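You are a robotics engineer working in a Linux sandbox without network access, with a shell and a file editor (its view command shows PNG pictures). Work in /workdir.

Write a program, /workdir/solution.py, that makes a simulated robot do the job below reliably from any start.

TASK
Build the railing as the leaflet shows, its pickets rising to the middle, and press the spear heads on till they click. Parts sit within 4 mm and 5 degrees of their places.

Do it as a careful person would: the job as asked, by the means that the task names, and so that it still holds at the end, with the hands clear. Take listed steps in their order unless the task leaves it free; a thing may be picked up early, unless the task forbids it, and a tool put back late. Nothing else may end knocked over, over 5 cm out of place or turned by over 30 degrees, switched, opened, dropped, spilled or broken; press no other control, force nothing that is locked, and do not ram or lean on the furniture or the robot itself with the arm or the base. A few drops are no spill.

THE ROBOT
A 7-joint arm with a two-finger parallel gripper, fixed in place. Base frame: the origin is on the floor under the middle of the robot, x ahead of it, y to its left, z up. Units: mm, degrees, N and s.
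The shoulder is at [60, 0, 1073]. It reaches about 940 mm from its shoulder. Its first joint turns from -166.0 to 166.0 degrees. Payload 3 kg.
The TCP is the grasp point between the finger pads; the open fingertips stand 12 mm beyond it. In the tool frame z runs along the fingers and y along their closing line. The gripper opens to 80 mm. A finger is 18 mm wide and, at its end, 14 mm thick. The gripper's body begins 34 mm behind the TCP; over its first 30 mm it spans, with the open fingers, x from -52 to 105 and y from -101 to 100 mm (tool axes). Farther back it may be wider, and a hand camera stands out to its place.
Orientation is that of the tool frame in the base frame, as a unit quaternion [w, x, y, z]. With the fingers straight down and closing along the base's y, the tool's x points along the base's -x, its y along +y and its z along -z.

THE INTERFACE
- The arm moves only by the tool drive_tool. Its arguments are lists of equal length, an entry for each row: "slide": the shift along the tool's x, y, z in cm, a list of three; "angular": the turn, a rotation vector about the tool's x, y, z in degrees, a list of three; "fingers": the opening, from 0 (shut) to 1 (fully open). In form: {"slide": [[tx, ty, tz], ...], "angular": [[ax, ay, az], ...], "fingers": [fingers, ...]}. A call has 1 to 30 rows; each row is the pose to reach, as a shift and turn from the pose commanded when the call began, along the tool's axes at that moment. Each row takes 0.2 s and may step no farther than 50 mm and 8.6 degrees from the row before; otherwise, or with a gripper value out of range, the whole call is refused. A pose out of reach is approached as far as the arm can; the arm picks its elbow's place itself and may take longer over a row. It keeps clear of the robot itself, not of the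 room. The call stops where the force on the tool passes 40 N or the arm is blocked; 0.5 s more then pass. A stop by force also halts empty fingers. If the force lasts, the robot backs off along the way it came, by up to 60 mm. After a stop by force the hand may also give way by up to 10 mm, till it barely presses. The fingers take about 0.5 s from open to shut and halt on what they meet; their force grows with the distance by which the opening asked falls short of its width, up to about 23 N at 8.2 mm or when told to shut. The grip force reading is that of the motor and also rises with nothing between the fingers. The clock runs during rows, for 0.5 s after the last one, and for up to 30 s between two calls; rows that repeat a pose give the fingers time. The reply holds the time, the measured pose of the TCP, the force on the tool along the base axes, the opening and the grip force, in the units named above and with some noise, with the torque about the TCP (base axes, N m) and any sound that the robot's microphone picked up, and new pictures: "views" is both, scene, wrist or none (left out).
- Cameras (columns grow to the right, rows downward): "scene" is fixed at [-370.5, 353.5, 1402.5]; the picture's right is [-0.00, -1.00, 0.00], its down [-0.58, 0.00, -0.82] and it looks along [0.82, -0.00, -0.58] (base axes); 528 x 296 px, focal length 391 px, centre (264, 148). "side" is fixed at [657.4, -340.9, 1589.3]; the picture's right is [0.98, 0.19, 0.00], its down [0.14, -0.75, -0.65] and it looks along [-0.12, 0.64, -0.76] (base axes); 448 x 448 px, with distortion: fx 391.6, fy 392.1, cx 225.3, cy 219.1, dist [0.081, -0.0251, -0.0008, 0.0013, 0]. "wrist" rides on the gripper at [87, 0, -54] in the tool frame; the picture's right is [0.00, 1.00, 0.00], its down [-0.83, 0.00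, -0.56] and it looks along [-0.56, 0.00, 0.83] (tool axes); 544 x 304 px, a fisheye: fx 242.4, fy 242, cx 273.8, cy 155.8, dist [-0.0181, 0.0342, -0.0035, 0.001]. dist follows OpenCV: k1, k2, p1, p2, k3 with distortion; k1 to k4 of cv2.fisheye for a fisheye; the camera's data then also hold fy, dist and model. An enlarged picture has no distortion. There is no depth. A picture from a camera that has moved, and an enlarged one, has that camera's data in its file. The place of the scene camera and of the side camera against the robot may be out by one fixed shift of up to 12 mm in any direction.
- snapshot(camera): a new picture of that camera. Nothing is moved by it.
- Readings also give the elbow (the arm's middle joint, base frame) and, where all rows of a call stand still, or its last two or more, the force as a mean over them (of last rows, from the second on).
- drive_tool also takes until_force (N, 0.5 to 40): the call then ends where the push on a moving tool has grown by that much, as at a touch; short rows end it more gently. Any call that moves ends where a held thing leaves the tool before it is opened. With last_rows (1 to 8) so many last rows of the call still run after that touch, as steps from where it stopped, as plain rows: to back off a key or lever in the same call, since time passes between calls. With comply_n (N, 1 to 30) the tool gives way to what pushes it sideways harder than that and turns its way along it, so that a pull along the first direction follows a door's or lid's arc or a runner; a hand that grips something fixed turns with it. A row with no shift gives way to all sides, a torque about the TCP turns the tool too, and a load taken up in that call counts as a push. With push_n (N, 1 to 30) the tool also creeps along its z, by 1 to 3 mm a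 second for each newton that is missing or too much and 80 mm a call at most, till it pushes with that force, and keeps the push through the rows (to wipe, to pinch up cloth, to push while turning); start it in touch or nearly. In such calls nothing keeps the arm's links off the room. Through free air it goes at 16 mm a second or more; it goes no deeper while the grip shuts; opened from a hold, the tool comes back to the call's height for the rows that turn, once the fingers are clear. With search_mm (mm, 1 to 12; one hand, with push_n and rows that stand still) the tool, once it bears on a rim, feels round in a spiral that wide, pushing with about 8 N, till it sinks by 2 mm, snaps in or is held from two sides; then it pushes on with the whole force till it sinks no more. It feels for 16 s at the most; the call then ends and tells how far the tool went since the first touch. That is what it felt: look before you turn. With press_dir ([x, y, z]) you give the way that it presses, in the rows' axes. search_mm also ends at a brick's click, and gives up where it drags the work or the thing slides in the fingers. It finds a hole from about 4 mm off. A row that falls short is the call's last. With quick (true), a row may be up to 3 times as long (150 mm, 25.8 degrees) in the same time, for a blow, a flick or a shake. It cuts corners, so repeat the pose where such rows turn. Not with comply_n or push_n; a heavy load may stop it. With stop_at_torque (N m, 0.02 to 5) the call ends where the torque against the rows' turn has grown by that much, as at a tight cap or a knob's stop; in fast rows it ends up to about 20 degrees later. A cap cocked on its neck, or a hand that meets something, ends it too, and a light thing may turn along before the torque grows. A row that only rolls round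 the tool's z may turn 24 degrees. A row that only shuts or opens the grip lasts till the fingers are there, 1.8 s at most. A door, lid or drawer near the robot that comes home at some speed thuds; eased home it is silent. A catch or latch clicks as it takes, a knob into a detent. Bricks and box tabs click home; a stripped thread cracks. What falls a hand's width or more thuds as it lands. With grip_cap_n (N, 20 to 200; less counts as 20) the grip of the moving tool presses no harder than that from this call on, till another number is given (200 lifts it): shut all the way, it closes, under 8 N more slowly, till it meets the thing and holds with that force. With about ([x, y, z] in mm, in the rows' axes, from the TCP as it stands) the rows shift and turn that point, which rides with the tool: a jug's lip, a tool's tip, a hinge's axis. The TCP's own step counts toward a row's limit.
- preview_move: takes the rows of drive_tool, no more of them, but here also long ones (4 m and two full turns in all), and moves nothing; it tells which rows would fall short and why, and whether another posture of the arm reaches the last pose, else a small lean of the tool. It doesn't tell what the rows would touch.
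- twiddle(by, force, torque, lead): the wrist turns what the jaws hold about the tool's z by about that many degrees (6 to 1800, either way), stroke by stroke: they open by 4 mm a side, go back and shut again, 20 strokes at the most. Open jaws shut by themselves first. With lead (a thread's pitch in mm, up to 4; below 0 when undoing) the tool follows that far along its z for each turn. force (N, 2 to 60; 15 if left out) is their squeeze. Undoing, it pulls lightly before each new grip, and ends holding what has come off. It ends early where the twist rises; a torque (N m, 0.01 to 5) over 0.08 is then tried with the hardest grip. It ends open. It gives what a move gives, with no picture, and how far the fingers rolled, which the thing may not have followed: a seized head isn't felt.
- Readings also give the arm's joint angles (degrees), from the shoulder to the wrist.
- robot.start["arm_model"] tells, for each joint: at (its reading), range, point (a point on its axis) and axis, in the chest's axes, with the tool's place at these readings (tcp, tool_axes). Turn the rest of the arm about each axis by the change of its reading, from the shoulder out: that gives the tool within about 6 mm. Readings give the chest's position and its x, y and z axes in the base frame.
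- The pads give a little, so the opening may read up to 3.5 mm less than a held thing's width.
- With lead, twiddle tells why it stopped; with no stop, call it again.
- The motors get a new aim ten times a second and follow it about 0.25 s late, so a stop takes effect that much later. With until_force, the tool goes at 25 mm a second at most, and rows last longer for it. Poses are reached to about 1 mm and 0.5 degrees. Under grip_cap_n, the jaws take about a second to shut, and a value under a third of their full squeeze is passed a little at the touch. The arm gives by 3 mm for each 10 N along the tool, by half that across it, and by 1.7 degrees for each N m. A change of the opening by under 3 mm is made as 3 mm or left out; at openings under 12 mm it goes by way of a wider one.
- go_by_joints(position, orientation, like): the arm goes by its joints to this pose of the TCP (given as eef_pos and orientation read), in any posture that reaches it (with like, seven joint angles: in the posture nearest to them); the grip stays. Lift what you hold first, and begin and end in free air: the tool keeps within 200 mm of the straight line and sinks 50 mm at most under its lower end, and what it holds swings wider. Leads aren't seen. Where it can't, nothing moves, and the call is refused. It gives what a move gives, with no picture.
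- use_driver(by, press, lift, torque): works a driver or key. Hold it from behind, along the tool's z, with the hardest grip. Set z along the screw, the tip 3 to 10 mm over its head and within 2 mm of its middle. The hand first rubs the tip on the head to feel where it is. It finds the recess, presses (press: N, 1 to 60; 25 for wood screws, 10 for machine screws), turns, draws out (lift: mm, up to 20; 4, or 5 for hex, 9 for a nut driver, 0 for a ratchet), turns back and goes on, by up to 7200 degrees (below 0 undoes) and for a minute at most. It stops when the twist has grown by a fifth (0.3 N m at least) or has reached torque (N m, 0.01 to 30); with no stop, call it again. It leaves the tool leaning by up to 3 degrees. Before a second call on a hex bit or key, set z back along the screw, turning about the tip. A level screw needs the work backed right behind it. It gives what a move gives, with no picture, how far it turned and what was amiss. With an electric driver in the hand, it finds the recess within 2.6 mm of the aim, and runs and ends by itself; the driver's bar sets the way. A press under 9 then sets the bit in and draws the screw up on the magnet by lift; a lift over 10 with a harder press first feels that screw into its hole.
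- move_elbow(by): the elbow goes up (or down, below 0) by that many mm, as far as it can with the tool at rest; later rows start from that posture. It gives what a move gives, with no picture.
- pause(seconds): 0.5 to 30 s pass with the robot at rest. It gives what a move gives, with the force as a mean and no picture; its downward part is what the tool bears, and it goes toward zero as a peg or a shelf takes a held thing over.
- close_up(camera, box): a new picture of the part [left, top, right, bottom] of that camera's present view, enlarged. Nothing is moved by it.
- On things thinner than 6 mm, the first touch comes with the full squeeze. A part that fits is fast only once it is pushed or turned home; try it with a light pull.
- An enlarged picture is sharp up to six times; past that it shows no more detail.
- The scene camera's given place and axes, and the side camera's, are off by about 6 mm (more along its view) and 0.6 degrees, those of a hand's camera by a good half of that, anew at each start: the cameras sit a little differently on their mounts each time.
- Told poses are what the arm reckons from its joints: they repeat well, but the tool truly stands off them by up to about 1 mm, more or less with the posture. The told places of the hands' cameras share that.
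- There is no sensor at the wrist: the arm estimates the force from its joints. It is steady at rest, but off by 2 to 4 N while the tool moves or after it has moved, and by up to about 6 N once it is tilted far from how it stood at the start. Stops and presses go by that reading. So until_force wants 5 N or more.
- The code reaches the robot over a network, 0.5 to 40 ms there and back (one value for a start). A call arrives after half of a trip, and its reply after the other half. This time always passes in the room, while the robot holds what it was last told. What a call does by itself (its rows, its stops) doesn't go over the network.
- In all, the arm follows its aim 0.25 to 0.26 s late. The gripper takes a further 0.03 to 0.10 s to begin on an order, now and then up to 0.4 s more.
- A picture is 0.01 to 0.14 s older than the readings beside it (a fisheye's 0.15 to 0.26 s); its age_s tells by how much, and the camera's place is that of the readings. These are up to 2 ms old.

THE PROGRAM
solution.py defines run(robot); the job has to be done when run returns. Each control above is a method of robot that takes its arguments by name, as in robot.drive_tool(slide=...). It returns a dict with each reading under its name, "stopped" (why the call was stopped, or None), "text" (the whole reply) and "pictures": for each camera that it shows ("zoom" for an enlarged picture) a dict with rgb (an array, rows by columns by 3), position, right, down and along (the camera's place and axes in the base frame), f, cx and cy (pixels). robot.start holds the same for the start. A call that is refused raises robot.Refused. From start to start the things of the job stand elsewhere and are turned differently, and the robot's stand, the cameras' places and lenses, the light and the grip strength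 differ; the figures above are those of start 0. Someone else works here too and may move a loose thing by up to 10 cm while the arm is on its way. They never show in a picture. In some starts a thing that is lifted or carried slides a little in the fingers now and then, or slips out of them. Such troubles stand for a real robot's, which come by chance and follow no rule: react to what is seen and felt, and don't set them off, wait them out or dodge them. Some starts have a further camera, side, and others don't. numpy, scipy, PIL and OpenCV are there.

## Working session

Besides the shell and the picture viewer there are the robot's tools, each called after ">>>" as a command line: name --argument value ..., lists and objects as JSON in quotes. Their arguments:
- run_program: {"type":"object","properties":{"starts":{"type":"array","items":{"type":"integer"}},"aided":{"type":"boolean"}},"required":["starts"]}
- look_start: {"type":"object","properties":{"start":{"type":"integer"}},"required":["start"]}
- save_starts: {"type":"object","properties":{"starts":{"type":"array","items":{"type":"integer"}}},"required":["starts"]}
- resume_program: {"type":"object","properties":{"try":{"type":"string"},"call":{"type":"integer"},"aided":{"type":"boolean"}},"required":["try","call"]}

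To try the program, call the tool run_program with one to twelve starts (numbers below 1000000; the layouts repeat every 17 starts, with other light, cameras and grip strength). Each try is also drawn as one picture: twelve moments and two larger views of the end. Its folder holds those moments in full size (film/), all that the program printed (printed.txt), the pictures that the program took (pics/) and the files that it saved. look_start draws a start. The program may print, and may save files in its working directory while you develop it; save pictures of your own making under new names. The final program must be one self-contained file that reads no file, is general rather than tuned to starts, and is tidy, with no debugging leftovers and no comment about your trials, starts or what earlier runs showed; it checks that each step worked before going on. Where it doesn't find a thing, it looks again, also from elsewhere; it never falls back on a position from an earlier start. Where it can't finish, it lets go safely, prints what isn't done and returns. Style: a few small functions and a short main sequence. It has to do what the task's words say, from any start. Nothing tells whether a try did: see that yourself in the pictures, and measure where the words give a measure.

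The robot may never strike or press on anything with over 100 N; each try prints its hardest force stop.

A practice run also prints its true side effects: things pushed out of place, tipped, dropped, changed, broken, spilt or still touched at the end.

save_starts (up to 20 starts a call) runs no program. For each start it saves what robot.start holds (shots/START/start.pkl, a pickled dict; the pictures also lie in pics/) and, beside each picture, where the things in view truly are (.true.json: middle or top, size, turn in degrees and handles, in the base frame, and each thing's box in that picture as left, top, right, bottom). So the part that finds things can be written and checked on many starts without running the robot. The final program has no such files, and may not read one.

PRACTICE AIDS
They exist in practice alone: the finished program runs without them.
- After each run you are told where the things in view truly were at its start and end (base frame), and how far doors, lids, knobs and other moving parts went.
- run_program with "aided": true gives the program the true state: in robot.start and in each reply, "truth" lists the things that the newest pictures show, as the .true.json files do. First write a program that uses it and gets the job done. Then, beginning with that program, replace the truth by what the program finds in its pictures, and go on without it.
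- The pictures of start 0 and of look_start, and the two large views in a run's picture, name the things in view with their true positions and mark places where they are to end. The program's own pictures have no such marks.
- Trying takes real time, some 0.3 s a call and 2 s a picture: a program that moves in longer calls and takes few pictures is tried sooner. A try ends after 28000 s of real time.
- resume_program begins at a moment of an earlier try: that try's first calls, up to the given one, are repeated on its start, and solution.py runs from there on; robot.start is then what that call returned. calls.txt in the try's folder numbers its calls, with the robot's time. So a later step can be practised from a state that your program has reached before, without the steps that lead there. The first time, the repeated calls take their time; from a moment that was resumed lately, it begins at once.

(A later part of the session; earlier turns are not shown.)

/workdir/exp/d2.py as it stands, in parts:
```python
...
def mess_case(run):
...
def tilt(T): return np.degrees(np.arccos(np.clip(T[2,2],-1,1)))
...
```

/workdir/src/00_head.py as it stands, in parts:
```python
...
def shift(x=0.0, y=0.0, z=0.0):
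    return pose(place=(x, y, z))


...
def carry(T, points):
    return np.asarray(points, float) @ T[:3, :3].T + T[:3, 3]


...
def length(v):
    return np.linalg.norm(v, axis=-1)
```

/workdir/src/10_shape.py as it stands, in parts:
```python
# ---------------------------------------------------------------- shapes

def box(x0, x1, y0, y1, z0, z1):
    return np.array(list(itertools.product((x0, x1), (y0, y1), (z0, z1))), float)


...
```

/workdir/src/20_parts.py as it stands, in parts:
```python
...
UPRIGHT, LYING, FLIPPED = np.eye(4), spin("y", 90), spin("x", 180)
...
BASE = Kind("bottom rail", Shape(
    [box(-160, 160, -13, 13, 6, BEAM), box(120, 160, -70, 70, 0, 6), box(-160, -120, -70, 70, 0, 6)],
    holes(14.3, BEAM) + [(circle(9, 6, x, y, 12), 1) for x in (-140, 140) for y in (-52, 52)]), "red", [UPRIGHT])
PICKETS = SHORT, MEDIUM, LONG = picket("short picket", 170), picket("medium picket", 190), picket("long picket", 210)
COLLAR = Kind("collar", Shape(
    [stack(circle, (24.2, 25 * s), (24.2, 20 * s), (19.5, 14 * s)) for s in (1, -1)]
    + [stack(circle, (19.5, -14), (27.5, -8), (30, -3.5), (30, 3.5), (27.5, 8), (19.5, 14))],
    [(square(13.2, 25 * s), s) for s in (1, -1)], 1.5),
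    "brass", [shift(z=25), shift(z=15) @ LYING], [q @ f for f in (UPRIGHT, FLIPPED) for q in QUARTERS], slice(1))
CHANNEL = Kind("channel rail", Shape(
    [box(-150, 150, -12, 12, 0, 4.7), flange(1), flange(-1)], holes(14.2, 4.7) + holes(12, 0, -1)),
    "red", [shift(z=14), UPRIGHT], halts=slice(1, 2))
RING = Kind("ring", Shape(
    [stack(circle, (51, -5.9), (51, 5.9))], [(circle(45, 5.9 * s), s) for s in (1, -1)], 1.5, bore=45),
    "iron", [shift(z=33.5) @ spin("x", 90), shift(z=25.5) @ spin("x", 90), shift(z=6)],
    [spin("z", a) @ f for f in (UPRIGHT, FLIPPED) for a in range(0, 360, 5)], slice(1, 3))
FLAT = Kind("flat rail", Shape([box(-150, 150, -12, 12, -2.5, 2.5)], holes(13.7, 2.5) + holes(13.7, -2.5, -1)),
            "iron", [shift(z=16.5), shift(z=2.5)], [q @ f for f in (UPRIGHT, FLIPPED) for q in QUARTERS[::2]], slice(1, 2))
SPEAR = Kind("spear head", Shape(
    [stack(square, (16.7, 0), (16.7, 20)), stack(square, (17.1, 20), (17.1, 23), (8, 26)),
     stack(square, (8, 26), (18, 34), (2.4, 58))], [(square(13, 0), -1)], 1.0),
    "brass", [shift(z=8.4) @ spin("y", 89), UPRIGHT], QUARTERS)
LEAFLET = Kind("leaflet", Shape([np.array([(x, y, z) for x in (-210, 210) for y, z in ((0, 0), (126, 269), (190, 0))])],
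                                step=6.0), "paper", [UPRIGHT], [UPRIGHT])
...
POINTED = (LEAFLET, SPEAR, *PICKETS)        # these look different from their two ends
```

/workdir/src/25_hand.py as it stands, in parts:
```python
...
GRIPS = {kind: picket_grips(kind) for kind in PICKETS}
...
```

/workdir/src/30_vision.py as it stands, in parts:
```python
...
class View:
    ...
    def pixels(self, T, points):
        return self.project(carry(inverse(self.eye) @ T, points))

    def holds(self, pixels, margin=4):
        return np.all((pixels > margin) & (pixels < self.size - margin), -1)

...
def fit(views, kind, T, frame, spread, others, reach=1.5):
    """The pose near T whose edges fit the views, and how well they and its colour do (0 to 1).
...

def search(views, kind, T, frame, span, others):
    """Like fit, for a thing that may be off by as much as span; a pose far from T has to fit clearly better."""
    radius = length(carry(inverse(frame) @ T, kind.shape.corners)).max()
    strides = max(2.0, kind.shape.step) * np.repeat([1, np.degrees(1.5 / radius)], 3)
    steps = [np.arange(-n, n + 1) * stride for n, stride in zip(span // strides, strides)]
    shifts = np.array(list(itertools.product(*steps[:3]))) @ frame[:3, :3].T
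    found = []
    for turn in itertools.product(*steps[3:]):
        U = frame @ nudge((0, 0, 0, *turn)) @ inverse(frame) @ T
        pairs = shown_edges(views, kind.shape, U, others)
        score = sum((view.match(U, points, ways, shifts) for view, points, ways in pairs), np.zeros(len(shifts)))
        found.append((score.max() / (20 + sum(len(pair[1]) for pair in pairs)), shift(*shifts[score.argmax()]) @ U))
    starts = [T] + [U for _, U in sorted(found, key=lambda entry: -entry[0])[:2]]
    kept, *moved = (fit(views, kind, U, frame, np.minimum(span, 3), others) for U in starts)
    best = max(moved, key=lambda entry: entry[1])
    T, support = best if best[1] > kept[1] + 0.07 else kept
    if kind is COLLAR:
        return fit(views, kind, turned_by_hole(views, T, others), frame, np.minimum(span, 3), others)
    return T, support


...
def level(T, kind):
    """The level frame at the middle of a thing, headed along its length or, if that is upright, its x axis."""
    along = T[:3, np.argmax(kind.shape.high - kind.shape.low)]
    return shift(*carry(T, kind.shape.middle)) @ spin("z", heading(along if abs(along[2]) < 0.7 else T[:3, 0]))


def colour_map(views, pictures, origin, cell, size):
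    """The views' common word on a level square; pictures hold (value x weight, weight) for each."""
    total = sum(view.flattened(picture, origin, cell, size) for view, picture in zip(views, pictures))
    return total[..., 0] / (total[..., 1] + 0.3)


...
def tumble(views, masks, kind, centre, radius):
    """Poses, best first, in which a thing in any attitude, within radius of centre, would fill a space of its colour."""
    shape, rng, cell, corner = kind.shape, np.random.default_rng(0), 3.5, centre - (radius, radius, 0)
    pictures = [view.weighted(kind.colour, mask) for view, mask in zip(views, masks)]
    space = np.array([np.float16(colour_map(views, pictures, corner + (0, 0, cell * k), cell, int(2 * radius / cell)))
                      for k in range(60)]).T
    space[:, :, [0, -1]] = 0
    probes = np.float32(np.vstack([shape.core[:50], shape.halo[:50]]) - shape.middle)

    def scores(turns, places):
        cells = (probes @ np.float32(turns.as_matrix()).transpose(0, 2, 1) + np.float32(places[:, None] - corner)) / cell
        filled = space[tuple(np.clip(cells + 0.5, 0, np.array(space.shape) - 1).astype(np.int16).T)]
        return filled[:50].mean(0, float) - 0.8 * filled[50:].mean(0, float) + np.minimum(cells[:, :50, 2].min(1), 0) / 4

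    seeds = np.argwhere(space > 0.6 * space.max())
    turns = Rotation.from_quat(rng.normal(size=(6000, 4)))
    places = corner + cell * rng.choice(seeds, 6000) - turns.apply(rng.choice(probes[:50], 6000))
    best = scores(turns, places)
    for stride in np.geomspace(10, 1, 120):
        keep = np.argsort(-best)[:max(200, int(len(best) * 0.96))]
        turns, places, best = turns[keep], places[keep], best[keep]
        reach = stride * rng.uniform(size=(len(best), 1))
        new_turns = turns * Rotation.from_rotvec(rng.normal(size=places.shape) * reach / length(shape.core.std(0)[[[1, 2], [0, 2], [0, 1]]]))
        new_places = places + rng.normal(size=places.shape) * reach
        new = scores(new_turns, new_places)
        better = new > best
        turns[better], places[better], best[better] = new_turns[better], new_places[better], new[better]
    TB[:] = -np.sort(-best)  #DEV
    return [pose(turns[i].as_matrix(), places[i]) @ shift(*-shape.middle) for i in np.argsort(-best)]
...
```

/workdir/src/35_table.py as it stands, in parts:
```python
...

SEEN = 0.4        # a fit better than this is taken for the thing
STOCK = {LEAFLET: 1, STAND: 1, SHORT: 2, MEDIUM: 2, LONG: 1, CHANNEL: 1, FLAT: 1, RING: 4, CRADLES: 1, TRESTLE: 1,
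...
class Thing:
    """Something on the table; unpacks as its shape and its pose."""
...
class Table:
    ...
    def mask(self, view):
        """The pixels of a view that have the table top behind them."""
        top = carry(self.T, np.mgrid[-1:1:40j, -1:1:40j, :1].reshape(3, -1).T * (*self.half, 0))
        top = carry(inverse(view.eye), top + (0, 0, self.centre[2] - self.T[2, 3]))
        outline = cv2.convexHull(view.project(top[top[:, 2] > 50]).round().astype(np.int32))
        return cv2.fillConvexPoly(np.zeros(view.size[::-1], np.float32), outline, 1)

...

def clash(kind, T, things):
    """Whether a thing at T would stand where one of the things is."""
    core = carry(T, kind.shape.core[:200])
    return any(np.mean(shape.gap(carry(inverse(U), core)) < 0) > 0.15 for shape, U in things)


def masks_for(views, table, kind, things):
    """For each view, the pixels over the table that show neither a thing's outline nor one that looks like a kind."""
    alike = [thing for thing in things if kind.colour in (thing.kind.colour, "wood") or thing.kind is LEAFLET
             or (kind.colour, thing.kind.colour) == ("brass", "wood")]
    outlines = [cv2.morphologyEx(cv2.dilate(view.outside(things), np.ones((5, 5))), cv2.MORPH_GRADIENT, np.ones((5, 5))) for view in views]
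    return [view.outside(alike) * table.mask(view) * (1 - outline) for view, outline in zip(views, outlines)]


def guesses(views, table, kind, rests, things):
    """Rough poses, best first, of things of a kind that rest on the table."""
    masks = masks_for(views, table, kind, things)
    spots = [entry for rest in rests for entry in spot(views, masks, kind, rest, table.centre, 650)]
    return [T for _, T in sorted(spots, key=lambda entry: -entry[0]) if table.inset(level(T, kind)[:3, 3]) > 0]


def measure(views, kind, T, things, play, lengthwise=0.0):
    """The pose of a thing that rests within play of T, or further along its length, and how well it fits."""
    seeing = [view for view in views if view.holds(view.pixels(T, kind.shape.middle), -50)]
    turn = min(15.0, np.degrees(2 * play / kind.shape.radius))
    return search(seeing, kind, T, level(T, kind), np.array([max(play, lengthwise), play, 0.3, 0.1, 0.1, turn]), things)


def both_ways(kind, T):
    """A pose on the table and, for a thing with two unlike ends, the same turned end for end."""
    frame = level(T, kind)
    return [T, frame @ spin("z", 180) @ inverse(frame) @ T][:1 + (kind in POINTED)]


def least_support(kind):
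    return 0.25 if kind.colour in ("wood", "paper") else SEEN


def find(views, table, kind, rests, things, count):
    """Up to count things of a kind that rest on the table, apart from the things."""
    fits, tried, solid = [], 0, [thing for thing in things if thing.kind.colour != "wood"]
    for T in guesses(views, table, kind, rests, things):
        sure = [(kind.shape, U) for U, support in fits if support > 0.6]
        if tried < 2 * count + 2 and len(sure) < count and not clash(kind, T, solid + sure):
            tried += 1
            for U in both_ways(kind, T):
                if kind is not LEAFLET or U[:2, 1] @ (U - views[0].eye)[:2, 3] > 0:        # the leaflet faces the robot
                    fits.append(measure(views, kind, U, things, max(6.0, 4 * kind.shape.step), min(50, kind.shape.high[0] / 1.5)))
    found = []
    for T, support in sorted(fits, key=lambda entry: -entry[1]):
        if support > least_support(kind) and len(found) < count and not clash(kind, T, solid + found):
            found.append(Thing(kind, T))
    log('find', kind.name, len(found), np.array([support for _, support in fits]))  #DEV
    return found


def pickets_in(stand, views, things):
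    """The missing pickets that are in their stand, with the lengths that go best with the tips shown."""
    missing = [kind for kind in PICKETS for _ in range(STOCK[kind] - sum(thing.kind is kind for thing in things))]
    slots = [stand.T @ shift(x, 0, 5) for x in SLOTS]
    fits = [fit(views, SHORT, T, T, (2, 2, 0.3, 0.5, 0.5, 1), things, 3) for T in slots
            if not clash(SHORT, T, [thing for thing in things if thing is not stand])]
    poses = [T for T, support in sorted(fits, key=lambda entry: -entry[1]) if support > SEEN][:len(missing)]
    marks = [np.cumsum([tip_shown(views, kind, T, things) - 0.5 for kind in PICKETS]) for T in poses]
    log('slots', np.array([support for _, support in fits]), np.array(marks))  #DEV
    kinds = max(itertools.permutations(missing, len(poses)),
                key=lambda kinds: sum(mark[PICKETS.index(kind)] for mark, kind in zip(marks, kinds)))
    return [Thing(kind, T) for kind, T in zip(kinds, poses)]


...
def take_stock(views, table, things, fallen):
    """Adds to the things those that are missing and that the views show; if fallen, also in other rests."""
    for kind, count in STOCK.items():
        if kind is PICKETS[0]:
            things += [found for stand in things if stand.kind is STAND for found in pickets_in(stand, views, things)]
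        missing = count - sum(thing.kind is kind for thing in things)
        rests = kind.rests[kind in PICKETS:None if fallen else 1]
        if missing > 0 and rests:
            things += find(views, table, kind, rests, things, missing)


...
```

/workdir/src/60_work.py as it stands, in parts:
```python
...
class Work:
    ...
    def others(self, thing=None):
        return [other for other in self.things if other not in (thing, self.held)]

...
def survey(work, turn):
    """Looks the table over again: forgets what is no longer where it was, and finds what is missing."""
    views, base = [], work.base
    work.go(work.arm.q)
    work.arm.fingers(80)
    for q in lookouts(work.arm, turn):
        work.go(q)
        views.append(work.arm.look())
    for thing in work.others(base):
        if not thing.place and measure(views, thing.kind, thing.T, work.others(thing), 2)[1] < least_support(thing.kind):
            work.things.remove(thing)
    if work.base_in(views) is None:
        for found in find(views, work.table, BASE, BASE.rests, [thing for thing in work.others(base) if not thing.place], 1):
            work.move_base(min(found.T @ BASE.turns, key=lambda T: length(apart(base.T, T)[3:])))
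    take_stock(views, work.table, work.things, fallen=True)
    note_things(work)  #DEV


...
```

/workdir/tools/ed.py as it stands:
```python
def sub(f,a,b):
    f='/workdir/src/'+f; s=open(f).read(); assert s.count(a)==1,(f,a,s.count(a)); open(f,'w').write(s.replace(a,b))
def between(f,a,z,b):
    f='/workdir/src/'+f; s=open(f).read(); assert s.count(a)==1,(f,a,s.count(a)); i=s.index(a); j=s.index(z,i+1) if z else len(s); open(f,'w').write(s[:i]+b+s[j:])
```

View /workdir/tmp/a.png

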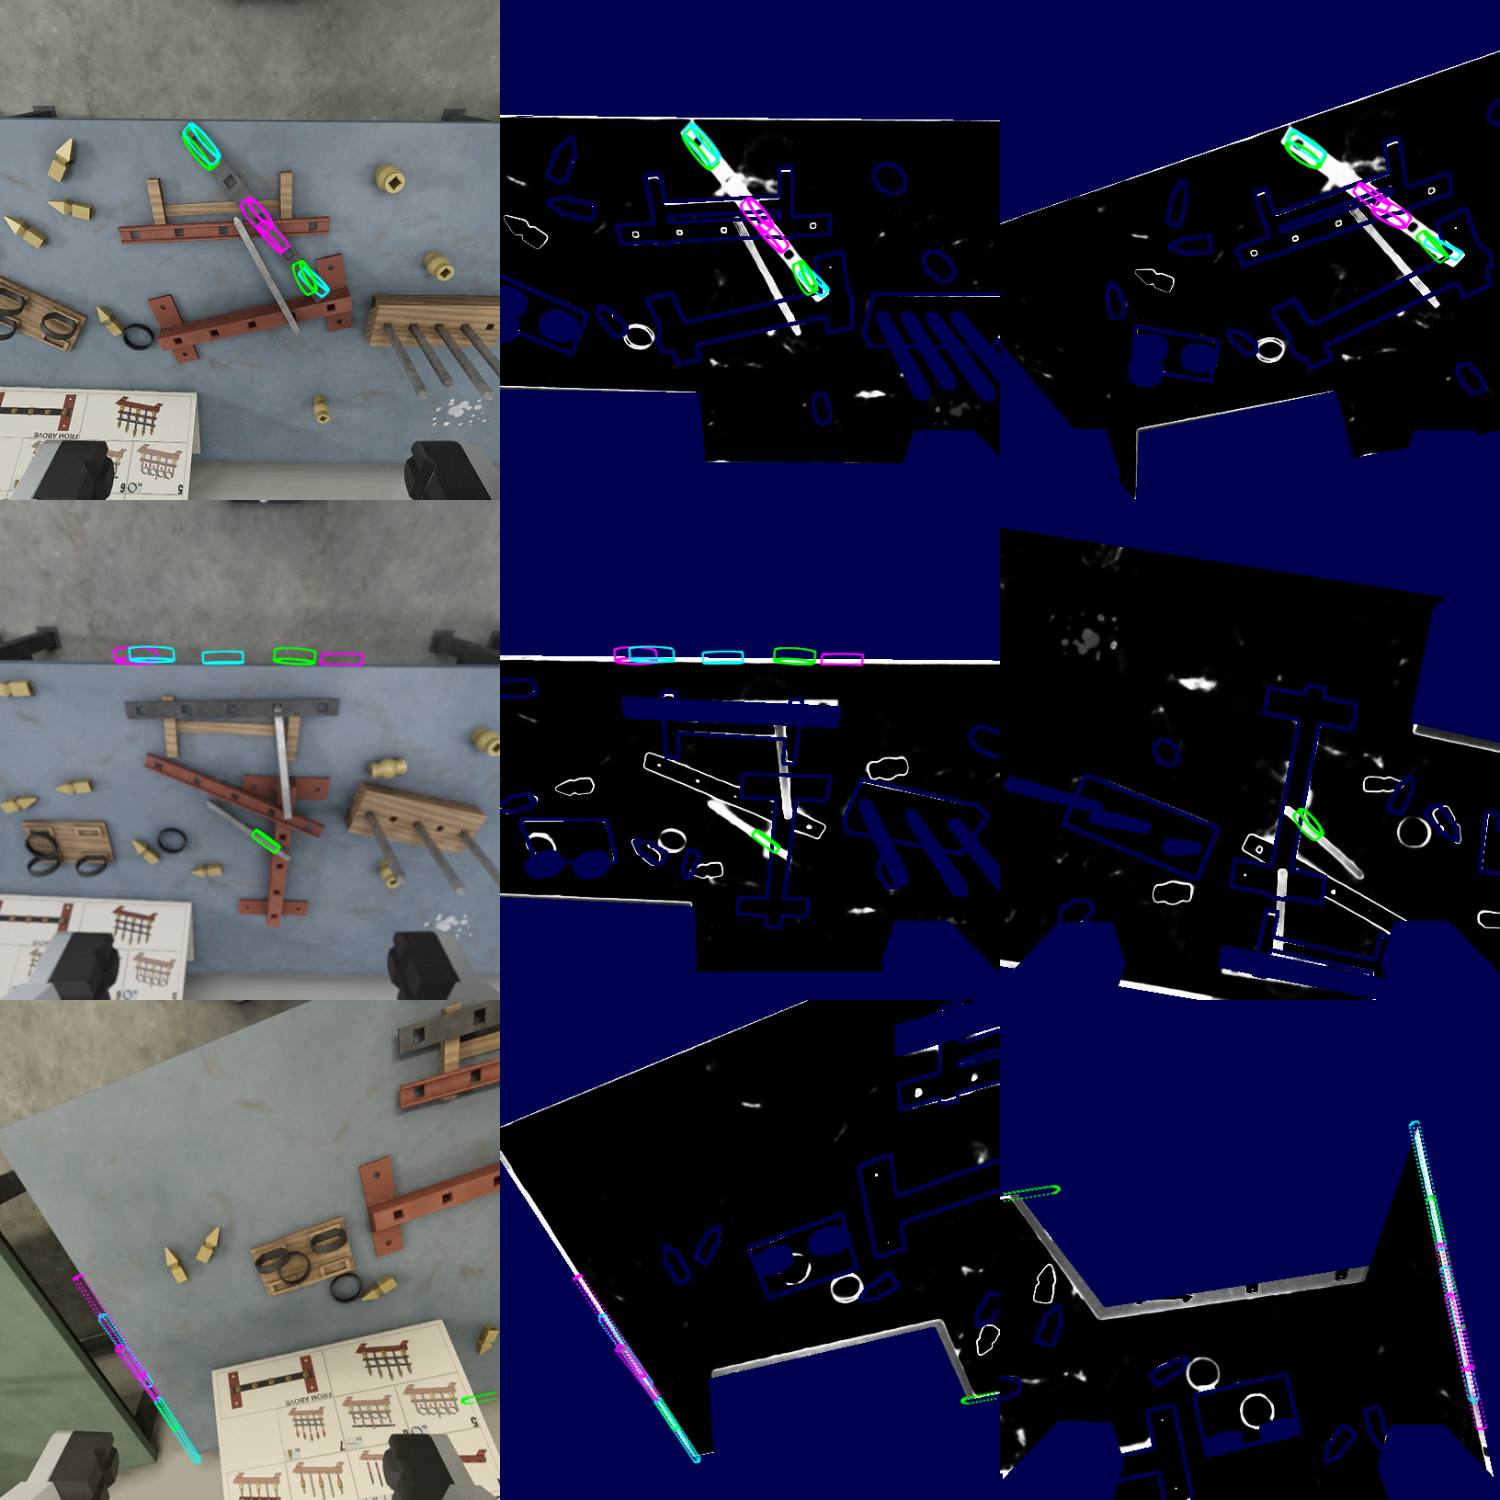

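```bash
cd /workdir; export OMP_NUM_THREADS=1 OPENBLAS_NUM_THREADS=1; python - <<'E'
exec(open('/workdir/tools/ed.py').read())
sub('35_table.py','''np.mgrid[-1:1:40j, -1:1:40j, :1].reshape(3, -1).T * (*self.half, 0))''','''np.mgrid[-1:1:40j, -1:1:40j, :1].reshape(3, -1).T * (*self.half - 10, 0))''')
sub('30_vision.py','''    space = np.array([np.float16(colour_map(views, pictures, corner + (0, 0, cell * k), cell, int(2 * radius / cell)))
''','''    space = np.array([np.float16(colour_map(views, pictures, corner + (0, 0, cell * k), cell, int(2 * radius / cell)) ** 2)
''')
sub('30_vision.py','seeds = np.argwhere(space > 0.6 * space.max())','seeds = np.argwhere(space >= 0.5 * space.max())')
sub('30_vision.py','''    radius = length(carry(inverse(frame) @ T, kind.shape.corners)).max()
    strides = max(2.0, kind.shape.step) * np.repeat([1, np.degrees(1.5 / radius)], 3)
''','''    radii = length(carry(inverse(frame) @ T, kind.shape.corners)[:, CROSSWISE]).max(0)
    strides = max(2.0, kind.shape.step) * np.r_[1, 1, 1, np.degrees(1.5 / radii)]
''')
sub('30_vision.py','length(shape.core.std(0)[[[1, 2], [0, 2], [0, 1]]])','length(shape.core.std(0)[CROSSWISE])')
sub('10_shape.py','''def box(x0''','''CROSSWISE = [[1, 2], [0, 2], [0, 1]]        # for each axis, the other two


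def box(x0''')
sub('10_shape.py','''# ---------------------------------------------------------------- shapes

''','''# ---------------------------------------------------------------- shapes

''')
between('35_table.py','def find(','def pickets_in','''def resting(views, table, kind, rests, things, count):
    """Fits (pose, support) of things of a kind that rest on the table, till count of them are sure."""
    fits, tried, solid = [], 0, [thing for thing in things if thing.kind.colour != "wood"]
    for T in guesses(views, table, kind, rests, things):
        sure = [(kind.shape, U) for U, support in fits if support > SURE]
        if tried < 2 * count + 2 and len(sure) < count and not clash(kind, T, solid + sure):
            tried += 1
            for U in both_ways(kind, T):
                if kind is not LEAFLET or U[:2, 1] @ (U - views[0].eye)[:2, 3] > 0:        # the leaflet faces the robot
                    fits.append(measure(views, kind, U, things, max(6.0, 4 * kind.shape.step), sliding=True))
    return fits


def askew(views, table, kind, things):
    """Fits (pose, support) of things of a kind in any attitude, as after a fall."""
    shape, rough, fits = kind.shape, [], []
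    for T in tumble(views, masks_for(views, table, kind, things), kind, table.centre, 650):
        if len(rough) < 4 and not clash(kind, T, [*things, *[(shape, U) for U in rough]], 0.3):
            rough.append(T)
    size = shape.high - shape.low
    long = size == size.max() if kind is not RING else np.zeros(3, bool)
    span = np.r_[np.where(long, min(24, shape.radius / 3), 4), np.where(long, 360 / min(len(kind.turns), 4) / 2, 0)]
    for T in rough:
        for flip in (UPRIGHT, FLIPPED)[:1 + (kind in POINTED)]:
            U = T @ shift(*shape.middle) @ flip @ shift(*-shape.middle)
            seeing = [view for view in views if view.holds(view.pixels(U, shape.middle), -50)]
            U = fit(seeing, kind, U, U @ shift(*shape.middle), (5, 5, 5, 10, 10, 10), things, 5)[0]
            fits.append(search(seeing, kind, U, U @ shift(*shape.middle), span, things, least=3))
    return fits


def find(views, table, kind, things, count, fallen):
    """Up to count more things of a kind: as they were laid out, or if fallen in any way."""
    rests = kind.rests[kind in PICKETS:None if fallen else 1]
    fits, found = resting(views, table, kind, rests, things, count) if rests else [], []
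    log('find', kind.name, count, np.array([support for _, support in fits]))  #DEV
    if fallen and kind in GRIPS:
        odd = askew(views, table, kind, things)
        log('askew', kind.name, np.array([support for _, support in odd]))  #DEV
        fits += [(T, support - 0.05) for T, support in odd]
    solid = [thing for thing in things if thing.kind.colour != "wood"]
    for T, support in sorted(fits, key=lambda entry: -entry[1]):
        if support > least_support(kind) and len(found) < count and not clash(kind, T, solid + found):
            found.append(Thing(kind, T))
            found[-1].support = support  #DEV
    return found


''')
between('35_table.py','def measure(','def both_ways','''def measure(views, kind, T, things, play, sliding=False):
    """The pose of a thing that rests within play of T, or if sliding further along its length, and how well it fits."""
    seeing = [view for view in views if view.holds(view.pixels(T, kind.shape.middle), -50)]
    lengthwise, turn = max(play, min(50, sliding * kind.shape.radius / 1.6)), min(15, np.degrees(2 * play / kind.shape.radius))
    return search(seeing, kind, T, level(T, kind), np.array([lengthwise, play, 0.3, 0.1, 0.1, turn]), things)


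''')
sub('35_table.py','''SEEN = 0.4        # a fit better than this is taken for the thing''','''SEEN, SURE = 0.4, 0.6        # a fit better than this is taken for the thing, and than this ends the search''')
sub('35_table.py','''def clash(kind, T, things):''','''def clash(kind, T, things, share=0.15):''')
sub('35_table.py','''< 0) > 0.15 for shape''','''< 0) > share for shape''')
sub('35_table.py','''        rests = kind.rests[kind in PICKETS:None if fallen else 1]
        if missing > 0 and rests:
            things += find(views, table, kind, rests, things, missing)''','''        if missing > 0:
            things += find(views, table, kind, things, missing, fallen)''')
sub('30_vision.py','def search(views, kind, T, frame, span, others):','def search(views, kind, T, frame, span, others, least=0):')
s=open('/workdir/src/30_vision.py').read().replace('np.minimum(span, 3)','np.clip(span, least, 3)'); open('/workdir/src/30_vision.py','w').write(s)
sub('60_work.py','''find(views, work.table, BASE, BASE.rests, [thing for thing in work.others(base) if not thing.place], 1)''','''find(views, work.table, BASE, [thing for thing in work.others(base) if not thing.place], 1, fallen=False)''')
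E
cat > exp/d6.py <<'E'
exec(open('/workdir/exp/d2.py').read().split("if __name__")[0])
L=[]
def log(*a): L.append(a)
def tilt2(kind,t): return min(t,180-t) if kind in (RING,FLAT,COLLAR) else t
for r in eval(sys.argv[1]):
    run=f'/workdir/runs/018_start{r}'; V,tb,things,lost,truth=mess_case(run); new=[]
    for kind in (FLAT,CHANNEL,LONG,MEDIUM,SHORT,RING,COLLAR,SPEAR):
        want=[t for t in lost if t['kind'] is kind]; n=len(want) if kind is not SPEAR else 5-sum(x.kind is SPEAR for x in things)
        if not n: continue
        t0=time.time(); L.clear(); F=find(V,tb,kind,things,n,True); things+=F; new+=F; line=f'{r} {kind.name} {n}:{len(F)}'
        for t in want:
            if F: x=min(F,key=lambda x:length(x.middle-t['centre'])); line+=f" | tilt {tilt2(kind,t['tilt'])}/{tilt2(kind,tilt(x.T)):.0f} {(x.middle-t['centre']).round(0)} s{x.support:.2f}"
            else: line+=f" | tilt {t['tilt']} MISSED"
        print(line,'rest',np.sort(L[0][3])[::-1][:n+1],'odd',L[1][2],round(time.time()-t0),flush=True)
    pickle.dump([(x.kind.name,x.T) for x in things],open(f'/workdir/tmp/mess{r}.pkl','wb'))
E
(python exp/d6.py '[17,19,21,22,23,25]' > tmp/d2a.txt 2>&1 &  python exp/d6.py '[18,26,28,30,31,33]' > tmp/d2b.txt 2>&1; wait); cat tmp/d2a.txt tmp/d2b.txt
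```

```text
17 long picket 1:1 | tilt 90/90 [ 0. -1. -1.] s0.85 rest [0.77 0.73] odd [0.87 0.9  0.69 0.76 0.9  0.8  0.57 0.66] 23
17 medium picket 1:1 | tilt 90/90 [ 0. -1. -1.] s0.90 rest [0.9  0.81] odd [0.88 0.82 0.66 0.78 0.82 0.88 0.74 0.74] 19
17 ring 1:1 | tilt 0/1 [ 0. -1. -2.] s0.56 rest [0.51 0.34] odd [0.61 0.54 0.6  0.6 ] 15
17 collar 1:1 | tilt 90/90 [ 0. -0. -1.] s0.73 rest [0.73] odd [0.73] 13
17 spear head 1:1 rest [0.76 0.47] odd [0.75 0.5  0.59 0.55] 14
19 ring 2:2 | tilt 90/90 [ 0. -1. -1.] s0.75 | tilt 0/0 [-1. -2. -1.] s0.48 rest [0.75 0.48 0.16] odd [0.72 0.48 0.53] 19
19 spear head 1:1 | tilt 89/89 [-1. -1. -1.] s0.70 rest [0.7  0.39] odd [0.64 0.44] 12
21 ring 1:1 | tilt 21/21 [-2.  1. -0.] s0.55 rest [0.38 0.32] odd [0.6  0.59 0.48 0.35] 20
21 collar 1:1 | tilt 0/0 [-2.  0.  0.] s0.80 rest [0.8  0.25] odd [0.33 0.79] 21
21 spear head 1:1 rest [0.69 0.48] odd [0.69 0.47] 17
22 flat rail 1:1 | tilt 11/10 [ 0.  2. -0.] s0.86 rest [0.49 0.48] odd [0.91 0.84 0.4  0.41] 32
22 long picket 1:1 | tilt 95/95 [-1.  1.  0.] s0.82 rest [0.42 0.42] odd [0.81 0.87 0.87 0.79 0.87 0.8  0.8  0.87] 28
22 ring 1:1 | tilt 0/0 [-1.  2. -0.] s0.63 rest [0.63] odd [0.63 0.32 0.35 0.16] 12
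22 spear head 1:1 rest [0.78 0.44] odd [0.78 0.48] 14
23 flat rail 1:1 | tilt 0/0 [ 1. -1. -0.] s0.77 rest [0.77] odd [0.39 0.75 0.8  0.35] 27
23 medium picket 1:1 | tilt 71/71 [ 1. -0. -0.] s0.77 rest [0.44 0.44] odd [0.82 0.7  0.72 0.74 0.42 0.41 0.73 0.74] 26
23 ring 1:1 | tilt 0/0 [-0.  0. -1.] s0.61 rest [0.61] odd [0.61 0.36 0.2  0.25] 11
23 collar 1:1 | tilt 90/90 [-0.  0. -1.] s0.75 rest [0.75] odd [0.77] 10
23 spear head 1:1 rest [0.74 0.42] odd [0.74 0.52 0.4  0.55] 12
25 channel rail 1:1 | tilt 0/0 [-8. 11. -8.] s0.41 rest [0.41 0.37] odd [0.43 0.43 0.31 0.38] 29
25 short picket 1:1 | tilt 90/90 [ 1.  2. -1.] s0.84 rest [0.65 0.59] odd [0.85 0.88 0.89 0.88 0.88 0.85 0.87 0.88] 14
25 ring 2:2 | tilt 67/67 [ 0. -0. -1.] s0.62 | tilt 18/17 [ 0.  0. -1.] s0.64 rest [0.53 0.38 0.36] odd [0.69 0.67 0.45 0.44] 13
25 collar 1:1 | tilt 90/90 [-0.  0. -1.] s0.71 rest [0.71] odd [0.72] 11
25 spear head 1:1 rest [0.61 0.43] odd [0.62 0.41] 11
18 ring 1:1 | tilt 9/7 [ 1.  0. -3.] s0.54 rest [0.52 0.46] odd [0.59 0.49 0.29 0.4 ] 17
18 spear head 1:1 | tilt 89/89 [ 1.  0. -2.] s0.75 rest [0.75 0.49] odd [0.76 0.45] 15
26 long picket 1:1 | tilt 0/0 [-1.  0.  1.] s0.79 rest [0.67 0.54] odd [0.44 0.52 0.5  0.47 0.84 0.77 0.45 0.41] 25
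26 ring 2:2 | tilt 0/0 [-2. -0.  0.] s0.56 | tilt 12/0 [ 66.  72. -13.] s0.56 rest [0.56 0.51 0.48] odd [0.56 0.56 0.32 0.46] 16
28 channel rail 1:1 | tilt 10/160 [ 0.  1. -3.] s0.66 rest [0.34 0.33] odd [0.5  0.71 0.52 0.27] 39
28 short picket 2:2 | tilt 107/107 [-1.  1. -0.] s0.79 | tilt 109/107 [121.  53.  -3.] s0.79 rest [0.54 0.54 0.51] odd [0.77 0.84 0.83 0.78 0.39 0.57 0.46 0.52] 31
28 ring 2:2 | tilt 0/0 [-2.  0. -1.] s0.57 | tilt 0/18 [-1.  1. -8.] s0.60 rest [0.57 0.42 0.36] odd [0.28 0.65 0.5  0.58] 19
28 collar 1:1 | tilt 90/90 [-1.  0. -0.] s0.65 rest [0.65] odd [0.66] 15
28 spear head 1:1 rest [0.64 0.4 ] odd [0.68 0.36 0.68 0.38] 20
30 flat rail 1:1 | tilt 9/11 [-1. -0. -0.] s0.72 rest [0.55 0.54] odd [0.51 0.74 0.77 0.39] 34
30 short picket 1:1 | tilt 90/90 [-1. -0. -1.] s0.90 rest [0.9  0.87] odd [0.9  0.88 0.86 0.92 0.62 0.87 0.51 0.52] 18
30 ring 2:2 | tilt 20/22 [ 0. -0.  1.] s0.55 | tilt 90/90 [-0. -1. -1.] s0.82 rest [0.82 0.42 0.33] odd [0.8  0.6  0.35 0.34] 18
30 collar 1:1 | tilt 0/0 [-0. -1.  0.] s0.76 rest [0.25 0.23] odd [0.81 0.28] 20
30 spear head 1:1 | tilt 89/89 [-1. -0. -1.] s0.69 rest [0.69 0.38] odd [0.7  0.39] 13
31 flat rail 1:1 | tilt 0/0 [-42.  53. -24.] s0.44 rest [0.44 0.4 ] odd [0.57 0.45 0.45 0.35] 23
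31 short picket 1:1 | tilt 90/90 [ 2.  0. -0.] s0.88 rest [0.88 0.88] odd [0.42 0.44 0.34 0.38 0.41 0.38 0.41 0.39] 13
31 ring 2:2 | tilt 90/78 [ -67. -272.  -41.] s0.46 | tilt 90/90 [ 1. -0. -0.] s0.80 rest [0.8 0.4 0.4] odd [0.39 0.51 0.77 0.37] 13
31 collar 1:1 | tilt 0/0 [ 1. -0. -0.] s0.80 rest [0.8] odd [0.79 0.38] 12
31 spear head 1:1 | tilt 89/89 [ 1. -0. -0.] s0.70 rest [0.7  0.53] odd [0.71 0.45] 12
33 long picket 1:1 | tilt 14/166 [ 0. -2. -2.] s0.73 rest [0.57 0.54] odd [0.43 0.47 0.61 0.64 0.78 0.77 0.21 0.22] 17
33 ring 2:2 | tilt 90/90 [ 1. -1. -0.] s0.79 | tilt 22/0 [ 3. -3. -9.] s0.53 rest [0.79 0.53 0.29] odd [0.78 0.44 0.25 0.25] 15
33 collar 1:1 | tilt 90/89 [ 1. -1.  1.] s0.64 rest [0.34 0.26] odd [0.69] 13
33 spear head 1:1 | tilt 89/89 [ 1.  0. -0.] s0.66 rest [0.66 0.47] odd [0.68 0.43] 12
```

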